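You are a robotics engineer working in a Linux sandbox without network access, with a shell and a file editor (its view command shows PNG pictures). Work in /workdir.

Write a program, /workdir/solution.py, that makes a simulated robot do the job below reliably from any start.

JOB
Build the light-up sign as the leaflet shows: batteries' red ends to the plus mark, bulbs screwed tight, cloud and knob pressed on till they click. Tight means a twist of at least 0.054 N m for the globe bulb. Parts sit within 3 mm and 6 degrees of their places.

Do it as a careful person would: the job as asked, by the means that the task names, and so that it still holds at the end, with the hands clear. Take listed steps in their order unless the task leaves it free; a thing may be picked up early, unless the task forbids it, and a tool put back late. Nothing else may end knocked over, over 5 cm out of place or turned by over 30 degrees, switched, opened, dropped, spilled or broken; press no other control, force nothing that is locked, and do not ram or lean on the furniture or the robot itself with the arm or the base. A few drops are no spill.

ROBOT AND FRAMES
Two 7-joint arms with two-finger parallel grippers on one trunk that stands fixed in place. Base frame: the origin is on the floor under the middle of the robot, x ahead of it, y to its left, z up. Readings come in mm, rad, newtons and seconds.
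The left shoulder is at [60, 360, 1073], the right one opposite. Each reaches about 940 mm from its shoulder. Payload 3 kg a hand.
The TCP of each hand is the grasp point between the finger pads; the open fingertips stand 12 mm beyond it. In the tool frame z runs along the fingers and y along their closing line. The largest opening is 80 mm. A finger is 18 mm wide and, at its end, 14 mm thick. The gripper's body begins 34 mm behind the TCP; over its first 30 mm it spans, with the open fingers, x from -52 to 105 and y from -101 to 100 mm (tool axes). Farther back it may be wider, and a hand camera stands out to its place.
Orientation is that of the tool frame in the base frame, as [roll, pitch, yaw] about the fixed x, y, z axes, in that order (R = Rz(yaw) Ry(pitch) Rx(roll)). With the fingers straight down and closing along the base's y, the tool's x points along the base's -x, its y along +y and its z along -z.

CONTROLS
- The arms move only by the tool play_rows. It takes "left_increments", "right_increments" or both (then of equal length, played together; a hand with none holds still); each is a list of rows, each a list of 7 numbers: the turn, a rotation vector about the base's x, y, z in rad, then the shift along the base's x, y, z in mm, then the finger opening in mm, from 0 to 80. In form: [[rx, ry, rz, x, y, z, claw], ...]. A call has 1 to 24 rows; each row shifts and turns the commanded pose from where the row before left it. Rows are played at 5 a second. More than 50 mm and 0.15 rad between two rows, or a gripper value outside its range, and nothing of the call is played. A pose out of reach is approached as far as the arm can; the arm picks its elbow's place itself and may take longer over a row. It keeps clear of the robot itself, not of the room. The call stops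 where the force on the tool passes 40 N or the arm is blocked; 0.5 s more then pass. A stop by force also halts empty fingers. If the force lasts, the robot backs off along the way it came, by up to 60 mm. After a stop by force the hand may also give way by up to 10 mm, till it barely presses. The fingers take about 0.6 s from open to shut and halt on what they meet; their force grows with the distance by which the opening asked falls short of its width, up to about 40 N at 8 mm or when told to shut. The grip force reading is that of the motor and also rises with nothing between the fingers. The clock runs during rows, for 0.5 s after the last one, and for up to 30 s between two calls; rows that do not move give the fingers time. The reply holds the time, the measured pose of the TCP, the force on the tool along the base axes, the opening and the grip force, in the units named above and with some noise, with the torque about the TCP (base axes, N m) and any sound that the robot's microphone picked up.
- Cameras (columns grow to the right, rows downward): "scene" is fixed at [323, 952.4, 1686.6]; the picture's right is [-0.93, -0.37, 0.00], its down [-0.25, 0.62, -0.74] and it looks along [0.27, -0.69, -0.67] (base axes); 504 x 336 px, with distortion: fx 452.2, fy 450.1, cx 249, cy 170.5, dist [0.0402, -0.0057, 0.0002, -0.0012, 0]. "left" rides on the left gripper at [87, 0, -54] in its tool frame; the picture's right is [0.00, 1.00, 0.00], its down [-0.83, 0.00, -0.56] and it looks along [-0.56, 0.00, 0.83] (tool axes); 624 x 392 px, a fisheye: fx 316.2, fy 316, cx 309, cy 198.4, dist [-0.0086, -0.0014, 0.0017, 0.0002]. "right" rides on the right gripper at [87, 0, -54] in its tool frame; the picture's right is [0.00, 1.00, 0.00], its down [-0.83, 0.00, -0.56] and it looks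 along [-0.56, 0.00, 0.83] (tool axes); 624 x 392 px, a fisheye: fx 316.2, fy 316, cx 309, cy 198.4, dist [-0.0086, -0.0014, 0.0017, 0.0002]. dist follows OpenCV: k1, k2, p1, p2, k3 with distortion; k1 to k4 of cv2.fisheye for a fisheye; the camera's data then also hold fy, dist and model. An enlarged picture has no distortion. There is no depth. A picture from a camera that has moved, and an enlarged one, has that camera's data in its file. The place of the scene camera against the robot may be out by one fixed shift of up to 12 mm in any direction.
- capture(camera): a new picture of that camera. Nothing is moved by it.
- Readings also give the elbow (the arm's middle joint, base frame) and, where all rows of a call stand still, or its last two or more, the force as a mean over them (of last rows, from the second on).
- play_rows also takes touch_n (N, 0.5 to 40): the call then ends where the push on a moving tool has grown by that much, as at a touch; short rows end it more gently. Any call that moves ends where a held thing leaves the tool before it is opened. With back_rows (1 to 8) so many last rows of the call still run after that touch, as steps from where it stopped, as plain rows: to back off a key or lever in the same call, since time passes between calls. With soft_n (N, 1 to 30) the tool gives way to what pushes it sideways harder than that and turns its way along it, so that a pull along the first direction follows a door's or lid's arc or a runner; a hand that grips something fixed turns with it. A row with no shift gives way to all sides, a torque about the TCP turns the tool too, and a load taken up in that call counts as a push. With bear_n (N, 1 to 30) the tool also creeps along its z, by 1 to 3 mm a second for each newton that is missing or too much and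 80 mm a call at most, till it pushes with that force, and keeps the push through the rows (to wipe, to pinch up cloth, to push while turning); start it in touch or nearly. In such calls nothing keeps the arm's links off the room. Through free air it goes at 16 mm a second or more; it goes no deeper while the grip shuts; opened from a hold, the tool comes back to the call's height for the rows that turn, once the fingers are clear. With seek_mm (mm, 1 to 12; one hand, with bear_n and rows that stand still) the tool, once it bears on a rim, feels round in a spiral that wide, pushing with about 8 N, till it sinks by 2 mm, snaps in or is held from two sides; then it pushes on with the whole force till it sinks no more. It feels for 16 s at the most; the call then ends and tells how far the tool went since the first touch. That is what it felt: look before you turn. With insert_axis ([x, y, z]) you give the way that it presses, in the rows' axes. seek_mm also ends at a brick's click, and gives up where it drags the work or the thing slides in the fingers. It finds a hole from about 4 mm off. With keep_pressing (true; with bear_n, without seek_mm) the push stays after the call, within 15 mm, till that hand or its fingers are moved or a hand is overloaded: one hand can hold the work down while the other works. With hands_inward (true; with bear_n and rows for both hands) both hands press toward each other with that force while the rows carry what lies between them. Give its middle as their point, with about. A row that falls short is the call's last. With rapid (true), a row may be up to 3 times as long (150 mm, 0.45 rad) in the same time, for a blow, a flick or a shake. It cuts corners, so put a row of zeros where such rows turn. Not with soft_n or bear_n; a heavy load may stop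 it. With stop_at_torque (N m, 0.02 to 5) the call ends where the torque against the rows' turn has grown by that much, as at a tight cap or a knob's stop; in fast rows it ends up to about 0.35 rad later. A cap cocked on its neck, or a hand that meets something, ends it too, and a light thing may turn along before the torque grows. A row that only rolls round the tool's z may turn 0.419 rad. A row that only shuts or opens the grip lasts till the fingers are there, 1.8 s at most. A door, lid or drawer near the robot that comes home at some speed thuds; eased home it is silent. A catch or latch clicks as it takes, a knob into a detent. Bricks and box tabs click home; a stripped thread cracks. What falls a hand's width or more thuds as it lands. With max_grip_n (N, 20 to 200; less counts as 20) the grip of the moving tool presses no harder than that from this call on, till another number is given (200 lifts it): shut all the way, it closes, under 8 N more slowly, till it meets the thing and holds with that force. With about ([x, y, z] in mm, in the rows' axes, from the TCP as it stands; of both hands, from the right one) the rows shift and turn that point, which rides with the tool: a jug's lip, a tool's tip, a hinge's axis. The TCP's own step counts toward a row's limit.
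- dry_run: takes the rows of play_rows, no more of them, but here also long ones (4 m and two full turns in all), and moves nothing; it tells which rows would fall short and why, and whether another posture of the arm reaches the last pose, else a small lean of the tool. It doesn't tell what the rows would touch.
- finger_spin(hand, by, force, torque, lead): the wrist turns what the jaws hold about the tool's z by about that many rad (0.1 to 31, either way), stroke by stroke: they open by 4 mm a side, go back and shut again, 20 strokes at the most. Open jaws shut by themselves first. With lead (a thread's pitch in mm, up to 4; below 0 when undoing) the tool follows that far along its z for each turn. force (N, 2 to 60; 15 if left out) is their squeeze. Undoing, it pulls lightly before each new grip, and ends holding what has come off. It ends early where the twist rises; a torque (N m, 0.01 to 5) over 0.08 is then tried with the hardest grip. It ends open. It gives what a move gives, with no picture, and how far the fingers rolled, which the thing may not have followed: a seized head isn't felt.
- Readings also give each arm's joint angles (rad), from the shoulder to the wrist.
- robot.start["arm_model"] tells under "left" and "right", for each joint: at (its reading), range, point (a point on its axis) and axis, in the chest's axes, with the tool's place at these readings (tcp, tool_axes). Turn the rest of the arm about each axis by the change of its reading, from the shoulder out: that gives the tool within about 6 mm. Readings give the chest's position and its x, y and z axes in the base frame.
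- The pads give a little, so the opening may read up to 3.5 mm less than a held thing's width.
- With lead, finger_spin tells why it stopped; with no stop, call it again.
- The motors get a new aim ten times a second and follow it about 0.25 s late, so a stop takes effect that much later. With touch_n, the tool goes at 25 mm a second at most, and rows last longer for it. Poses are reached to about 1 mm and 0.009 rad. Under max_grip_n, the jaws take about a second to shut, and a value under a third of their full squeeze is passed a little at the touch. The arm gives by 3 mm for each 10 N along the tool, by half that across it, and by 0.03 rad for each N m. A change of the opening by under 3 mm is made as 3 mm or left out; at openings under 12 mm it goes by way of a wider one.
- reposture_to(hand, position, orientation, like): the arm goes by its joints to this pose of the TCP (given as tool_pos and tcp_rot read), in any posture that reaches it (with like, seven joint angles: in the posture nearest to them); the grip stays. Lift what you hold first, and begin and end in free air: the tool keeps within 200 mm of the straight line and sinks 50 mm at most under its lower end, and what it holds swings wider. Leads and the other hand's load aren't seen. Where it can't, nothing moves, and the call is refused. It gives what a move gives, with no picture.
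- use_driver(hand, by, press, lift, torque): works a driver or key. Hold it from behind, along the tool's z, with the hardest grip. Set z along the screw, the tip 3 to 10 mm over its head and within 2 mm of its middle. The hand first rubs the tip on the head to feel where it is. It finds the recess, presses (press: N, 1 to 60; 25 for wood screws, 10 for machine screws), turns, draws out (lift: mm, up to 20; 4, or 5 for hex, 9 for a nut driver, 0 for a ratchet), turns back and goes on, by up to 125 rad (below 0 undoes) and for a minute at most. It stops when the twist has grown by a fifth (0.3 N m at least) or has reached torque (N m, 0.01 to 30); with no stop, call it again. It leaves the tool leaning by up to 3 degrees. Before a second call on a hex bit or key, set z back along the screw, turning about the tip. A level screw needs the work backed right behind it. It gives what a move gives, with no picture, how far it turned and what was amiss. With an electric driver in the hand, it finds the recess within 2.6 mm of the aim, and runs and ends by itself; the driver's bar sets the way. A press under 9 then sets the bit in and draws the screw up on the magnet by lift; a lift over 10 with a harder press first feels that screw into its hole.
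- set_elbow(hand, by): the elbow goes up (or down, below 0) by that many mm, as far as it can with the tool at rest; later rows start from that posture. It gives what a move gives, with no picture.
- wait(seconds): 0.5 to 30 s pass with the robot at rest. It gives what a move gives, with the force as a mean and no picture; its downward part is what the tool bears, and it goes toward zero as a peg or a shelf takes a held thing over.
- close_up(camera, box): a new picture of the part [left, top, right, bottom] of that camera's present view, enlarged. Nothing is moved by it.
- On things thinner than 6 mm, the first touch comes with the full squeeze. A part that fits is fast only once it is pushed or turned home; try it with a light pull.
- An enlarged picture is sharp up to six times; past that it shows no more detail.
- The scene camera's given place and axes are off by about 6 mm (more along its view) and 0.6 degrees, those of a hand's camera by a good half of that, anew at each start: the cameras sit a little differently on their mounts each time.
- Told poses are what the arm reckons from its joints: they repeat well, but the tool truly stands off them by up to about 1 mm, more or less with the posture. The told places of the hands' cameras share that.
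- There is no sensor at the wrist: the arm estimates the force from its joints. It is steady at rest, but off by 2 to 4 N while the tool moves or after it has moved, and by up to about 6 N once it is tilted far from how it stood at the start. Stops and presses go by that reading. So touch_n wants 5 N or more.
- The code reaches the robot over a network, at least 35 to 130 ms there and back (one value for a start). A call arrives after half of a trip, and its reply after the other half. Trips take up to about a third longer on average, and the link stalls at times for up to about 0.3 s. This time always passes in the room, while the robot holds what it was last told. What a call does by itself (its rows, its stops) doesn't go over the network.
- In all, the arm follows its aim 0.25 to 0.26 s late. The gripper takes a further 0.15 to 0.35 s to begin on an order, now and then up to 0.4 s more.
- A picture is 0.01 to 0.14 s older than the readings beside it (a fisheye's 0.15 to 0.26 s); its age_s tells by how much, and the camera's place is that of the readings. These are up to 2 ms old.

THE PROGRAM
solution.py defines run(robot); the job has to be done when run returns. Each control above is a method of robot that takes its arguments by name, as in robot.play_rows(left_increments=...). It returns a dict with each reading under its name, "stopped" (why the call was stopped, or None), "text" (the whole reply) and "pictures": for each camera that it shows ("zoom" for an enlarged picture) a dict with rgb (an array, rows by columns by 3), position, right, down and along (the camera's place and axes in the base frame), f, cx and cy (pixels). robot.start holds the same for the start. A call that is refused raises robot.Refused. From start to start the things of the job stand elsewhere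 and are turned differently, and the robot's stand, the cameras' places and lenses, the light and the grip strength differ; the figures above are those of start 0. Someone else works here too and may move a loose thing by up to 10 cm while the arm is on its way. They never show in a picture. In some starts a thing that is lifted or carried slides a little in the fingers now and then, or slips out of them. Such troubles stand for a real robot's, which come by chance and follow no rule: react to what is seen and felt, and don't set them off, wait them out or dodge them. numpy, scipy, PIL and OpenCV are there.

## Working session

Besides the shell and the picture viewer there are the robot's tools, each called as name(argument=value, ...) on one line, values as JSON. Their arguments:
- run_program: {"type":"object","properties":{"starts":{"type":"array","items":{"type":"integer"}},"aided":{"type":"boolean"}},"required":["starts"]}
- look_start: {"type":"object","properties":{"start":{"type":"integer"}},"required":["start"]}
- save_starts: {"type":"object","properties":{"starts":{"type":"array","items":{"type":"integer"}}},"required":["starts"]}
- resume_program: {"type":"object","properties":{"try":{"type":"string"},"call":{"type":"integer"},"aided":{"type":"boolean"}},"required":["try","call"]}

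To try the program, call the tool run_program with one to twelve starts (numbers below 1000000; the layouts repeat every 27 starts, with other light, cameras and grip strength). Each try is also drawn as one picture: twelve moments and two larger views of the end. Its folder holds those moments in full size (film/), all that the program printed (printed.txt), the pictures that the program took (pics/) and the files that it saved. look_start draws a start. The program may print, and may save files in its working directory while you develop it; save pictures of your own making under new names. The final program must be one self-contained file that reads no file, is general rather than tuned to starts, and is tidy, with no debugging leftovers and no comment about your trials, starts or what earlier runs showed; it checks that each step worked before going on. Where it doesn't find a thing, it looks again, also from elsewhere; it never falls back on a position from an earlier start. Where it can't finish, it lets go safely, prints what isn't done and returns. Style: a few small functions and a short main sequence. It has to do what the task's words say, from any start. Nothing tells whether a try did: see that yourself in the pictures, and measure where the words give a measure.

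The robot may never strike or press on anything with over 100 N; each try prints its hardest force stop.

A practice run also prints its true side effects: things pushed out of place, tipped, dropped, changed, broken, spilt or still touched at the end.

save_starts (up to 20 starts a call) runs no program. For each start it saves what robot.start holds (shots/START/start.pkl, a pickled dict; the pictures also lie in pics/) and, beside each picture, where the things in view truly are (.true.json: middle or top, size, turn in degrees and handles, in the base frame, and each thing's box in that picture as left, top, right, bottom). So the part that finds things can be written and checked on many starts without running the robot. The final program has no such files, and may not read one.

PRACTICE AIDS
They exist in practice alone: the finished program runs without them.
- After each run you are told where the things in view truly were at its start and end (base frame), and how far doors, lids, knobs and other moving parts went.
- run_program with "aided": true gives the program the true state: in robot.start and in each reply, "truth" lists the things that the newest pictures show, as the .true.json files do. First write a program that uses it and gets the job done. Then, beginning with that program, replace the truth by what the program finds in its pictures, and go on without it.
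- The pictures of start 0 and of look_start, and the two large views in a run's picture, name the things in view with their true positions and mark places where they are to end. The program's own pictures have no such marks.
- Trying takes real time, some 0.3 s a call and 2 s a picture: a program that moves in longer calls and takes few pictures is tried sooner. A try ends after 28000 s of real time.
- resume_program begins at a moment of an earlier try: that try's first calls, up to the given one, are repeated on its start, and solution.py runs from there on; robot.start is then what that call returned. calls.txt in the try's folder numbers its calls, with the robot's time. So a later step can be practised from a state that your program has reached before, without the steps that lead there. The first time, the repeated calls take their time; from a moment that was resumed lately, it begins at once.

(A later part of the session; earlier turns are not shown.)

View /workdir/pics/v1.png

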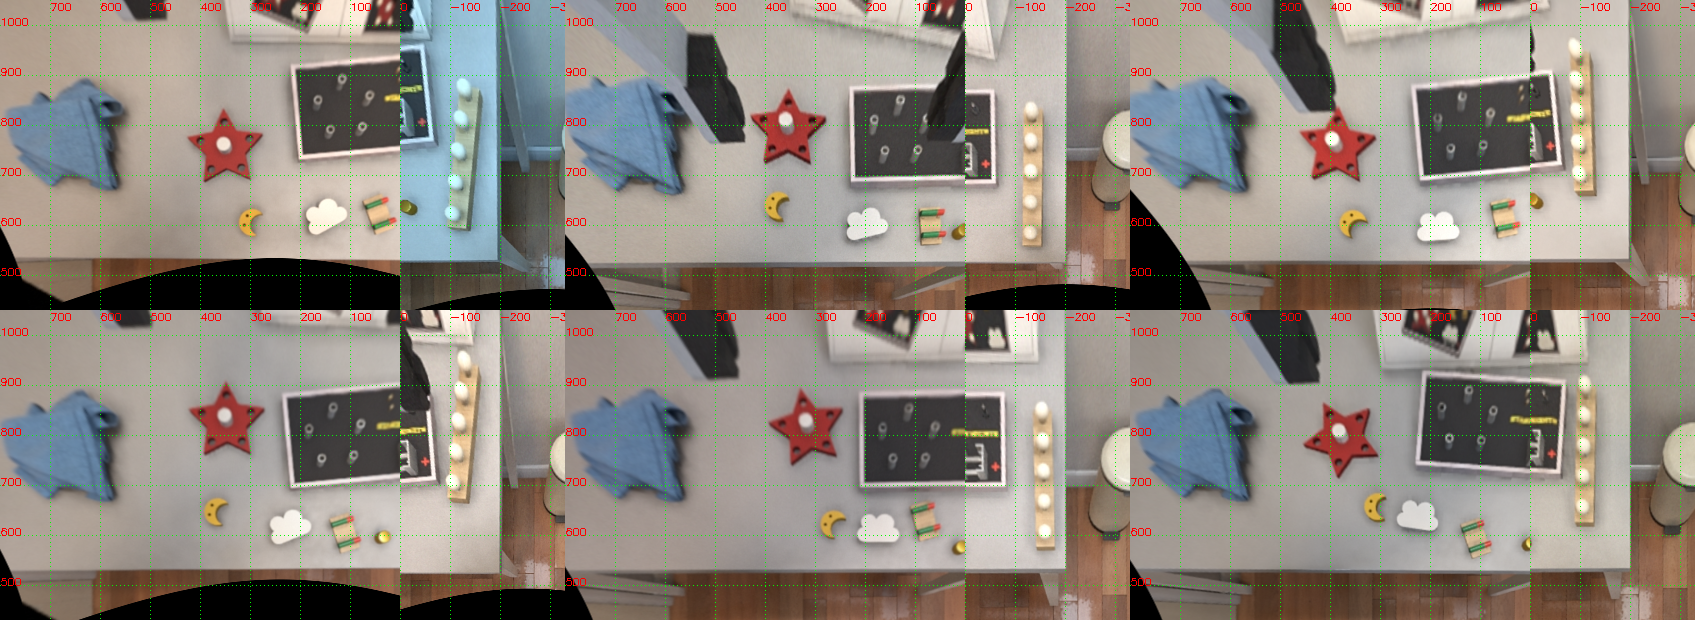

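```bash
cd /workdir; mkdir -p src
cat > src/a_head.py <<'E'
"""Builds the light-up sign: batteries, cloud, moon, star, bulbs, knob.

Lengths are in mm and angles in degrees. A pose is a 4 x 4 matrix in the base frame.
"""
from collections import namedtuple

import cv2
import numpy as np
from scipy.ndimage import map_coordinates
from scipy.optimize import least_squares
from scipy.spatial.transform import Rotation


class Trouble(Exception):
    """A step did not work out."""


# ---------------------------------------------------------------- poses

def shift(x=0.0, y=0.0, z=0.0):
    pose = np.eye(4)
    pose[:3, 3] = x, y, z
    return pose


def turn(x=0.0, y=0.0, z=0.0):
    pose = np.eye(4)
    pose[:3, :3] = Rotation.from_rotvec([x, y, z], degrees=True).as_matrix()
    return pose


def flat(x, y, z, yaw=0.0):
    return shift(x, y, z) @ turn(z=yaw)


def place_of(pose):
    return pose[:3, 3]


def apply(pose, points):
    return np.asarray(points, float) @ pose[:3, :3].T + pose[:3, 3]


def inverse(pose):
    return np.linalg.inv(pose)


def wrap(angle):
    return (angle + 180) % 360 - 180


def yaw_of(pose):
    return np.degrees(np.arctan2(pose[1, 0] - pose[0, 1], pose[0, 0] + pose[1, 1]))


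def rotvec_of(pose):
    return Rotation.from_matrix(pose[:3, :3]).as_rotvec(degrees=True)


def gap(a, b):
    return np.linalg.norm(place_of(a) - place_of(b))


def nudge(pose, by, axes=np.eye(3)):
    """The pose shifted by by[:3] and turned about its own origin by by[3:], both along axes."""
    moved = turn(*axes @ by[3:]) @ pose
    moved[:3, 3] = place_of(pose) + axes @ by[:3]
    return moved


E
cat > src/b_shapes.py <<'E'
# ---------------------------------------------------------------- shapes of the kit
# A shape maps the eye's place to outline points, their directions (the thing lies to the
# left as the eye sees it) and the tint in which the thing stands out there.

TINTS = np.array([[1 / 3, 1 / 3, 1 / 3], [0.5, 0.5, -1], [1, -0.7, -0.3], [-0.8, 1, -0.2], [0, 0, 1]])
LIGHT, YELLOW, RED, GREEN, BLUE = range(5)


def arc(x, y, radius, start=0, end=360):
    angles = np.radians(np.linspace(start, end, 2 + int(abs(end - start) / 8)))
    return np.c_[x + radius * np.cos(angles), y + radius * np.sin(angles)]


def oblong(x, y, length, width):
    return [x, y] + np.array([[-1, -1], [1, -1], [1, 1], [-1, 1]]) * [length / 2, width / 2]


def trace(corners, spacing):
    """Evenly spaced points round a closed line, with their directions."""
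    loop = np.vstack([corners, corners[:1]])
    sides = np.diff(loop, axis=0)
    lengths = np.linalg.norm(sides, axis=1)
    ends = np.cumsum(lengths)
    marks = np.arange(spacing / 2, ends[-1], spacing)
    side = np.searchsorted(ends, marks)
    along = sides[side] / lengths[side, None]
    return loop[side + 1] - along * (ends[side] - marks)[:, None], along


def plate(corners, top, tint, bottom=None, spacing=2.0):
    """The edge of a level face; with bottom, the silhouette of the whole plate."""
    points, along = trace(np.asarray(corners, float), spacing)
    outward = np.c_[along[:, 1], -along[:, 0]]

    def shape(eye):
        facing = np.sum((eye[:2] - points) * outward, axis=1) > 0
        height = np.where(facing, top if bottom is None else bottom, top)
        return np.c_[points, height], np.c_[along, 0 * height], np.full(len(points), tint)
    return shape


def solid(cloud, tint, spacing=1.5):
    """The silhouette of a convex body."""
    def shape(eye):
        ahead = cloud.mean(0) - eye
        across = np.cross(ahead, [0.3, 0.2, 0.1])
        rays = cloud - eye
        seen = np.c_[rays @ across, rays @ np.cross(across, ahead) / np.linalg.norm(ahead)]
        hull = cv2.convexHull(np.float32(1e3 * seen / (rays @ ahead)[:, None]), returnPoints=False)
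        points, along = trace(cloud[hull[:, 0]], spacing)
        return points, along, np.full(len(points), tint)
    return shape


def ball(centre, radius, tint):
    def shape(eye):
        back = eye - centre
        distance = np.linalg.norm(back)
        across = np.cross(back, [0.3, 0.2, 0.1])
        axes = np.array([across, np.cross(back, across) / distance]) / np.linalg.norm(across)
        rim = arc(0, 0, radius * np.sqrt(1 - (radius / distance) ** 2))[:-1]
        points = centre + back * (radius / distance) ** 2 + rim @ axes
        return points, np.c_[-rim[:, 1], rim[:, 0]] @ axes / radius, np.full(len(points), tint)
    return shape


def lathe(*profile):
    """Points on a round body about z, from (radius, z) pairs."""
    return np.vstack([np.insert(arc(0, 0, radius), 2, z, axis=1) for radius, z in profile])


def join(*shapes):
    return lambda eye: tuple(np.concatenate(column) for column in zip(*(s(eye) for s in shapes)))


def pentagram(*radii):
    angles = np.radians(90 + np.arange(5 * len(radii)) * 72 / len(radii))
    return np.c_[np.cos(angles), np.sin(angles)] * np.tile(radii, 5)[:, None]


# The board's origin lies on the table under its middle, x towards the plus mark.
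STAR_SEAT = shift(-60, -5, 14)
SOCKETS = pentagram(50) + [-60, -5]
SOCKET_TOP = 31
BOX = np.array([88.0, -48.0])
BOX_TOP = 35
CELL_SEATS = [shift(88, -48 + side * 12.25, 23.25) for side in (1, -1)]
CLOUD_SEAT = shift(88, -48, 31)
MOON_SEAT = shift(66, 53.5, 14)
KNOB_SEAT = shift(113, 53.5, 17)

RINGS = join(*(plate(arc(x, y, radius)[::way], SOCKET_TOP, LIGHT, spacing=1.5)
               for x, y in SOCKETS for radius, way in ((7, 1), (5, -1))))
RIM = plate(oblong(0, 0, 284, 164)[::-1], 17, LIGHT, spacing=6)
PLUS = plate([130, -48] + np.array([[-1.9, -7.5], [1.9, -7.5], [1.9, -1.9], [7.5, -1.9], [7.5, 1.9], [1.9, 1.9],
                                    [1.9, 7.5], [-1.9, 7.5], [-1.9, 1.9], [-7.5, 1.9], [-7.5, -1.9], [-1.9, -1.9]]),
             14, RED, spacing=1.2)
NUT = plate([113, 53.5] + 8.08 * np.array([[np.cos(a), np.sin(a)] for a in np.radians(np.arange(30, 360, 60))]),
            17, LIGHT, spacing=1)
PEGS = join(*(solid(lathe((2.5, 14), (2.5, 21.5), (1.5, 22.5)) + [52.3, y, 0], YELLOW, 1) for y in (44.1, 62.9)))
WALLS = solid(np.vstack([np.insert(oblong(*BOX, 52, 48.5), 2, z, axis=1) for z in (14, BOX_TOP)]), LIGHT, 2)

CLOUD_LINE = np.vstack([arc(26, -12.5, 14, -90, 78), arc(12.3, 8.3, 18, -23, 154),
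                        arc(-17.5, 10.3, 15, 22, 218), arc(-26, -12.5, 14, 103, 270)])
MOON_LINE = np.vstack([arc(0, 0, 26, 56, 304), arc(17.5, 0, 21.3, 259, 101)])
STAR_LINE = pentagram(78, 40)
CELL_BODY = [lathe((5.25, a), (5.25, b))[:, [2, 0, 1]] for a, b in ((-22, 9), (9, 21))]
GLOBE = 12.5
BULB_LENGTH = 24.5
HOLES = np.c_[np.zeros(5), np.arange(-110, 111, 55)]
HOLDER_TOP = 19


def slab(length, width, top):
    return np.vstack([np.insert(oblong(0, 0, length, width), 2, z, axis=1) for z in (0, top)])


# period: the turn after which the part looks the same; height: of its origin over the table
Part = namedtuple('Part', 'name shape outline period height')
BOARD = Part('board', join(RINGS, RIM, PLUS, NUT, PEGS, WALLS), oblong(0, 0, 300, 180), 360, 0)
CELL = Part('battery', join(solid(CELL_BODY[0], GREEN), solid(CELL_BODY[1], RED)), oblong(0, 0, 44, 11), 360, 10.6)
REST = Part('battery rest', solid(slab(40, 72, 5), YELLOW, 3), oblong(0, 0, 46, 72), 180, 0)
CLOUD = Part('cloud', plate(CLOUD_LINE, 14, LIGHT), CLOUD_LINE, 360, 0)
MOON = Part('moon', plate(MOON_LINE, 10.5, YELLOW, 0, 1.5), MOON_LINE, 360, 0)
STAR = Part('star', join(plate(STAR_LINE, 8, RED, 0, 3),
                         *(plate(arc(x, y, 7.8)[::-1], 8, RED, 0, 3) for x, y in pentagram(50))), STAR_LINE, 72, 0)
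KNOB = Part('knob', solid(lathe((12, 0), (12, 15.5), (11, 17)), YELLOW), arc(0, 0, 12), 1, 0)
HOLDER = Part('bulb holder', solid(slab(36, 260, HOLDER_TOP), YELLOW, 4), oblong(0, 0, 36, 260), 180, 0)
BULB = Part('bulb', ball(np.zeros(3), GLOBE, BLUE), arc(0, 0, GLOBE), 1, 32.5)


E
cat > src/c_vision.py <<'E'
# ---------------------------------------------------------------- seeing

class View:
    """A picture with its camera; mount corrects the camera's told pose."""

    def __init__(self, picture, mount=np.zeros(6)):
        self.picture = picture
        told = shift(*picture['position'])
        told[:3, :3] = Rotation.from_matrix(np.c_[picture['right'], picture['down'], picture['along']]).as_matrix()
        self.told = told
        self.remount(mount)
        levels = cv2.GaussianBlur(np.float32(picture['rgb']), (0, 0), 0.8)
        self.tints = np.moveaxis(np.log(levels + 25) @ np.float32(TINTS.T), 2, 0).copy()

    def remount(self, mount):
        self.camera = nudge(self.told, mount, self.told[:3, :3])
        self.eye = place_of(self.camera)

    def project(self, points):
        return project(self.picture, self.camera, points)

    def shows(self, pixels):
        return np.all((pixels > 4) & (pixels < np.array(self.tints.shape[:0:-1]) - 5), axis=-1)


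def project(lens, camera, points):
    local = (points - place_of(camera)) @ camera[:3, :3]
    if lens.get('model') == 'fisheye':
        radius = np.hypot(local[..., 0], local[..., 1]) + 1e-9
        angle = np.arctan2(radius, local[..., 2])
        scale = angle * np.polyval([*lens['dist'][::-1], 1], angle ** 2) / radius
    else:
        scale = 1 / np.maximum(local[..., 2], 1)
    return local[..., :2] * scale[..., None] * [lens['f'], lens.get('fy', lens['f'])] + [lens['cx'], lens['cy']]


def outline_in(view, shape, pose):
    return shape(apply(inverse(pose), view.eye))


def search(view, part, centre, reach, cell=1.5, yaws=None):
    """The best match (score, pose) of a level part within reach of centre."""
    size = np.abs(part.outline).max() * 1.45 + 25
    inner, margin = int(reach / cell), int(size / cell)
    grid = cell * np.arange(-inner - margin, inner + margin + 1)
    pixels = view.project(centre + np.stack([*np.meshgrid(grid, grid), np.zeros((len(grid),) * 2)], axis=-1))
    pixels, inside = np.float32(pixels), view.shows(pixels)
    slopes = {}
    for tint in np.unique(part.shape(view.eye - centre)[2]):
        level = cv2.remap(view.tints[tint], pixels, None, cv2.INTER_LINEAR, borderMode=cv2.BORDER_REPLICATE)
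        slope = np.array(np.gradient(cv2.GaussianBlur(level, (0, 0), 1.0))[::-1])
        slopes[tint] = slope * inside / (np.hypot(*slope) + np.float32(0.015 if tint in (LIGHT, BLUE) else 0.04))
    if yaws is None:
        yaws = np.arange(0, part.period, np.degrees(2 * cell / np.abs(part.outline).max()))
    best = -1, None
    for yaw in yaws:
        pose = flat(*centre, yaw)
        points, along, tints = outline_in(view, part.shape, pose)
        ends = apply(pose, [points, points + 0.1 * along]) - view.eye
        ends = (view.eye + ends * (centre[2] - view.eye[2]) / ends[..., 2:] - centre)[..., :2]
        along = (ends[1] - ends[0]) / (np.linalg.norm(ends[1] - ends[0], axis=1, keepdims=True) + 1e-9)
        columns, rows = np.clip(np.rint(ends[0] / cell).astype(int) + margin, 0, 2 * margin).T
        score = 0
        for tint, slope in slopes.items():
            for image, inward in zip(slope, (-along[:, 1], along[:, 0])):
                kernel = np.zeros((2 * margin + 1,) * 2, np.float32)
                np.add.at(kernel, (rows, columns), inward * (tints == tint) / len(tints))
                score = score + cv2.matchTemplate(image, kernel, cv2.TM_CCORR)
        row, column = np.unravel_index(score.argmax(), score.shape)
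        if score.max() > best[0]:
            best = score.max(), shift(cell * (column - inner), cell * (row - inner)) @ pose
    return best


Edges = namedtuple('Edges', 'points pixels inward scale expected')


def find_edges(view, shape, pose, reach):
    """The picture's edges within reach of the outline that the shape has at this pose."""
    points, along, tints = outline_in(view, shape, pose)
    world = apply(pose, points)
    pixels = view.project(world)
    ahead = view.project(apply(pose, points + 0.1 * along)) - pixels
    inward = np.c_[ahead[:, 1], -ahead[:, 0]] / (np.linalg.norm(ahead, axis=1, keepdims=True) + 1e-9)
    scale = np.linalg.norm(view.project(world + view.camera[:3, 0]) - pixels, axis=1)
    width = max(reach * np.median(scale), 1.5) + 1.5
    steps = np.arange(-width, width + 0.1, 0.5)
    probes = pixels[:, None] + inward[:, None] * steps[:, None]
    layers = np.broadcast_to(tints[:, None], probes.shape[:2])
    slope = np.gradient(map_coordinates(view.tints, [layers, probes[..., 1], probes[..., 0]], order=1), 0.5, axis=1)
    peak = (slope * (1 - 0.5 * (steps / width) ** 2)).argmax(axis=1)
    height = slope[np.arange(len(peak)), peak]
    weight = np.maximum(slope - 0.5 * height[:, None], 0) * (np.abs(steps - steps[peak, None]) < 2.6)
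    offset = weight @ steps / (weight.sum(axis=1) + 1e-9)
    seen = view.shows(pixels) & view.shows(probes[:, 0]) & view.shows(probes[:, -1])
    found = seen & (height > 0.015) & (peak > 0) & (peak < len(steps) - 1)
    return Edges(points[found], (pixels + inward * offset[:, None])[found], inward[found], scale[found], seen.sum())


def misses(view, edges, pose):
    """How far, in mm, the found edges lie from the outline at this pose."""
    return np.sum((view.project(apply(pose, edges.points)) - edges.pixels) * edges.inward, axis=1) / edges.scale


def fit(view, shape, pose, slack, reach=3.0, axes=np.eye(3)):
    """Refines a pose on the picture's edges; slack is how far each of its six numbers may be off.

    Gives the pose and the share of the outline that agrees with it.
    """
    slack, start, change = np.array(slack, float), pose, np.zeros(6)
    for width in (reach, reach, reach / 2, reach / 4, 0.5, 0.4):
        edges = find_edges(view, shape, pose, width)
        if len(edges.points) < 12:
            return pose, 0.0
        spread = max(width / 4, 0.5 / np.median(edges.scale))

        def errors(x):
            off = misses(view, edges, nudge(start, x * slack, axes)) / spread
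            return np.r_[np.sign(off) * np.sqrt(np.log1p(off ** 2) / 4), x]
        change = least_squares(errors, change, max_nfev=12).x
        pose = nudge(start, change * slack, axes)
    return pose, np.sum(np.abs(misses(view, edges, pose)) < 2.5 * spread) / edges.expected


E
cat > dv.py <<'E'
import pickle, time
exec(open('src/a_head.py').read()); exec(open('src/b_shapes.py').read()); exec(open('src/c_vision.py').read())
np.set_printoptions(precision=2, suppress=True, linewidth=200)
def load(p): return pickle.load(open(p,'rb'))
def draw(view, items):
    im=view.picture['rgb'][:,:,::-1].copy()
    for shape,pose in items:
        pts,al,t=outline_in(view,shape,pose)
        for q in view.project(apply(pose,pts)): cv2.circle(im,(int(q[0]*16),int(q[1]*16)),10,(255,0,255),-1,cv2.LINE_AA,4)
    return im
def grid(ims,out,cols=3,sz=None):
    if sz: ims=[cv2.resize(i,None,fx=sz/max(i.shape[:2]),fy=sz/max(i.shape[:2]),interpolation=cv2.INTER_AREA) for i in ims]
    h=max(i.shape[0] for i in ims); w=max(i.shape[1] for i in ims)
    ims=[cv2.copyMakeBorder(i,0,h-i.shape[0],0,w-i.shape[1],0) for i in ims]
    while len(ims)%cols: ims.append(0*ims[0])
    cv2.imwrite(out,np.vstack([np.hstack(ims[i:i+cols]) for i in range(0,len(ims),cols)]))
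def pp(p): return '%s %s'%(place_of(p), np.r_[rotvec_of(p@turn(z=-yaw_of(p)))[:2], yaw_of(p)])
E
cat > t5.py <<'E'
from dv import *
d='runs/006_start2/'
m,Q=load('cal6.pkl'); m=np.r_[m[:3],np.degrees(m[3:])]
ims=[]
for part,nm,c in ((STAR,'star',[795,355,740]),(MOON,'moon',[637,379,740]),(CLOUD,'cover',[599,206,740]),(CELL,'rest',[578,75,750.6]),(REST,'rest',[599,76,740]),(KNOB,'knob',[584,20,740])):
    for k in range(3):
        v=View(load(d+nm+'%d.pkl'%k),m); t=time.time()
        s,p=search(v,part,np.array(c,float),20); t1=time.time()
        p1,q=fit(v,part.shape,p,[3,3,0,0,0,5]); t2=time.time()
        p2,q2=fit(v,part.shape,p1,[3,3,3,0,0,5],1)
        print(nm,k,'%.2f'%s,pp(p1),'%.2f'%q,pp(p2),'%.2f'%q2,'%.2f %.2f s'%(t1-t,t2-t1))
        if k==1: ims.append(draw(v,[(part.shape,p1)]))
B=flat(765.35,85.39,740,-89.3)
for n in ['w00','w04','w08','s03','s07','x00','x01','x02','x03','x05','p00','p01','p02','p03']:
    v=View(load(d+n+'.pkl'),m); p,q=fit(v,BOARD.shape,B,[3,3,3,0,0,3]); print(n,pp(p),'%.2f'%q)
    if n in('w08','x02','p02'): ims.append(draw(v,[(BOARD.shape,p)]))
grid(ims,'pics/v1.png',3,520)
E
python3 t5.py
```

```text
star 0 0.81 [788.09 355.44 740.  ] [ 0.    0.   52.19] 0.95 [788.1  355.44 739.9 ] [ 0.    0.   52.19] 0.94 0.15 0.03 s
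star 1 0.81 [787.78 354.63 740.  ] [ 0.   0.  52.2] 0.94 [787.78 354.47 739.64] [ 0.   0.  52.2] 0.93 0.11 0.03 s
star 2 0.81 [786.97 355.4  740.  ] [ 0.    0.   52.24] 0.96 [786.83 355.4  739.63] [ 0.    0.   52.23] 0.94 0.11 0.03 s
moon 0 0.85 [636.08 373.07 740.  ] [   0.      0.   -106.87] 0.97 [636.27 373.14 739.28] [   0.      0.   -106.79] 0.98 0.08 0.04 s
moon 1 0.83 [635.8  372.49 740.  ] [   0.      0.   -107.34] 0.94 [635.8  372.16 739.1 ] [   0.      0.   -107.15] 0.95 0.10 0.04 s
moon 2 0.85 [635.32 373.1  740.  ] [   0.      0.   -106.65] 0.90 [634.94 373.15 738.99] [   0.      0.   -106.98] 0.97 0.10 0.04 s
cover 0 0.88 [599.12 206.07 740.  ] [  0.     0.   -76.27] 0.88 [599.09 206.07 740.13] [  0.     0.   -76.28] 0.86 0.15 0.04 s
cover 1 0.84 [599.05 205.6  740.  ] [  0.     0.   -76.19] 0.92 [599.06 205.83 740.27] [  0.     0.   -76.27] 0.88 0.16 0.04 s
cover 2 0.82 [598.78 206.17 740.  ] [  0.     0.   -76.24] 0.84 [598.67 206.17 739.81] [  0.     0.   -76.25] 0.85 0.19 0.04 s
rest 0 0.75 [578.29  75.17 750.6 ] [  0.     0.   -87.09] 0.47 [579.03  75.99 743.96] [  0.     0.   -86.88] 0.76 0.15 0.05 s
rest 1 0.69 [577.95  74.97 750.6 ] [  0.     0.   -87.01] 0.46 [576.77  72.47 744.46] [  0.     0.   -86.93] 0.78 0.17 0.05 s
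rest 2 0.72 [576.96  76.35 750.6 ] [  0.     0.   -86.56] 0.50 [572.72  76.08 744.  ] [  0.     0.   -86.92] 0.91 0.16 0.05 s
rest 0 0.55 [599.1   76.32 740.  ] [ 0.   0.  93.2] 0.58 [599.17  76.3  738.83] [ 0.   0.  93.1] 0.78 0.09 0.04 s
rest 1 0.51 [598.54  75.71 740.  ] [ 0.    0.   93.11] 0.46 [598.76  75.22 738.69] [ 0.    0.   93.14] 0.63 0.08 0.04 s
rest 2 0.56 [598.14  76.2  740.  ] [ 0.    0.   93.13] 0.56 [597.54  76.16 737.93] [ 0.    0.   93.16] 0.78 0.09 0.04 s
knob 0 0.84 [584.94  20.48 740.  ] [0.   0.   2.56] 0.86 [585.33  20.48 738.57] [0.   0.   5.83] 0.86 0.00 0.05 s
knob 1 0.84 [584.46  20.07 740.  ] [0.   0.   5.81] 0.94 [584.49  19.59 739.07] [0.  0.  3.4] 0.94 0.00 0.05 s
knob 2 0.84 [584.17  20.44 740.  ] [0.   0.   3.25] 0.89 [583.79  20.45 739.19] [0.   0.   3.04] 0.93 0.00 0.05 s
w00 [765.42  84.94 739.9 ] [  0.     0.   -89.47] 0.70
w04 [765.44  85.27 739.32] [  0.     0.   -89.63] 0.71
w08 [765.62  84.97 738.96] [  0.     0.   -89.49] 0.74
s03 [765.51  85.3  739.  ] [  0.     0.   -89.27] 0.80
s07 [765.29  85.52 738.98] [  0.     0.   -89.29] 0.91
x00 [764.76  85.19 740.67] [  0.     0.   -89.26] 0.65
x01 [764.95  85.54 741.31] [  0.     0.   -89.22] 0.62
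x02 [764.89  85.44 741.25] [  0.     0.   -89.32] 0.48
x03 [764.93  85.06 741.23] [  0.     0.   -89.33] 0.56
x05 [765.14  85.01 740.41] [  0.     0.   -89.52] 0.65
p00 [765.76  85.12 739.89] [  0.     0.   -89.33] 0.70
p01 [765.07  85.29 740.55] [  0.    0.  -89.1] 0.80
p02 [764.98  85.23 740.16] [  0.    0.  -89.2] 0.74
p03 [765.37  85.5  739.95] [  0.     0.   -89.43] 0.65
```

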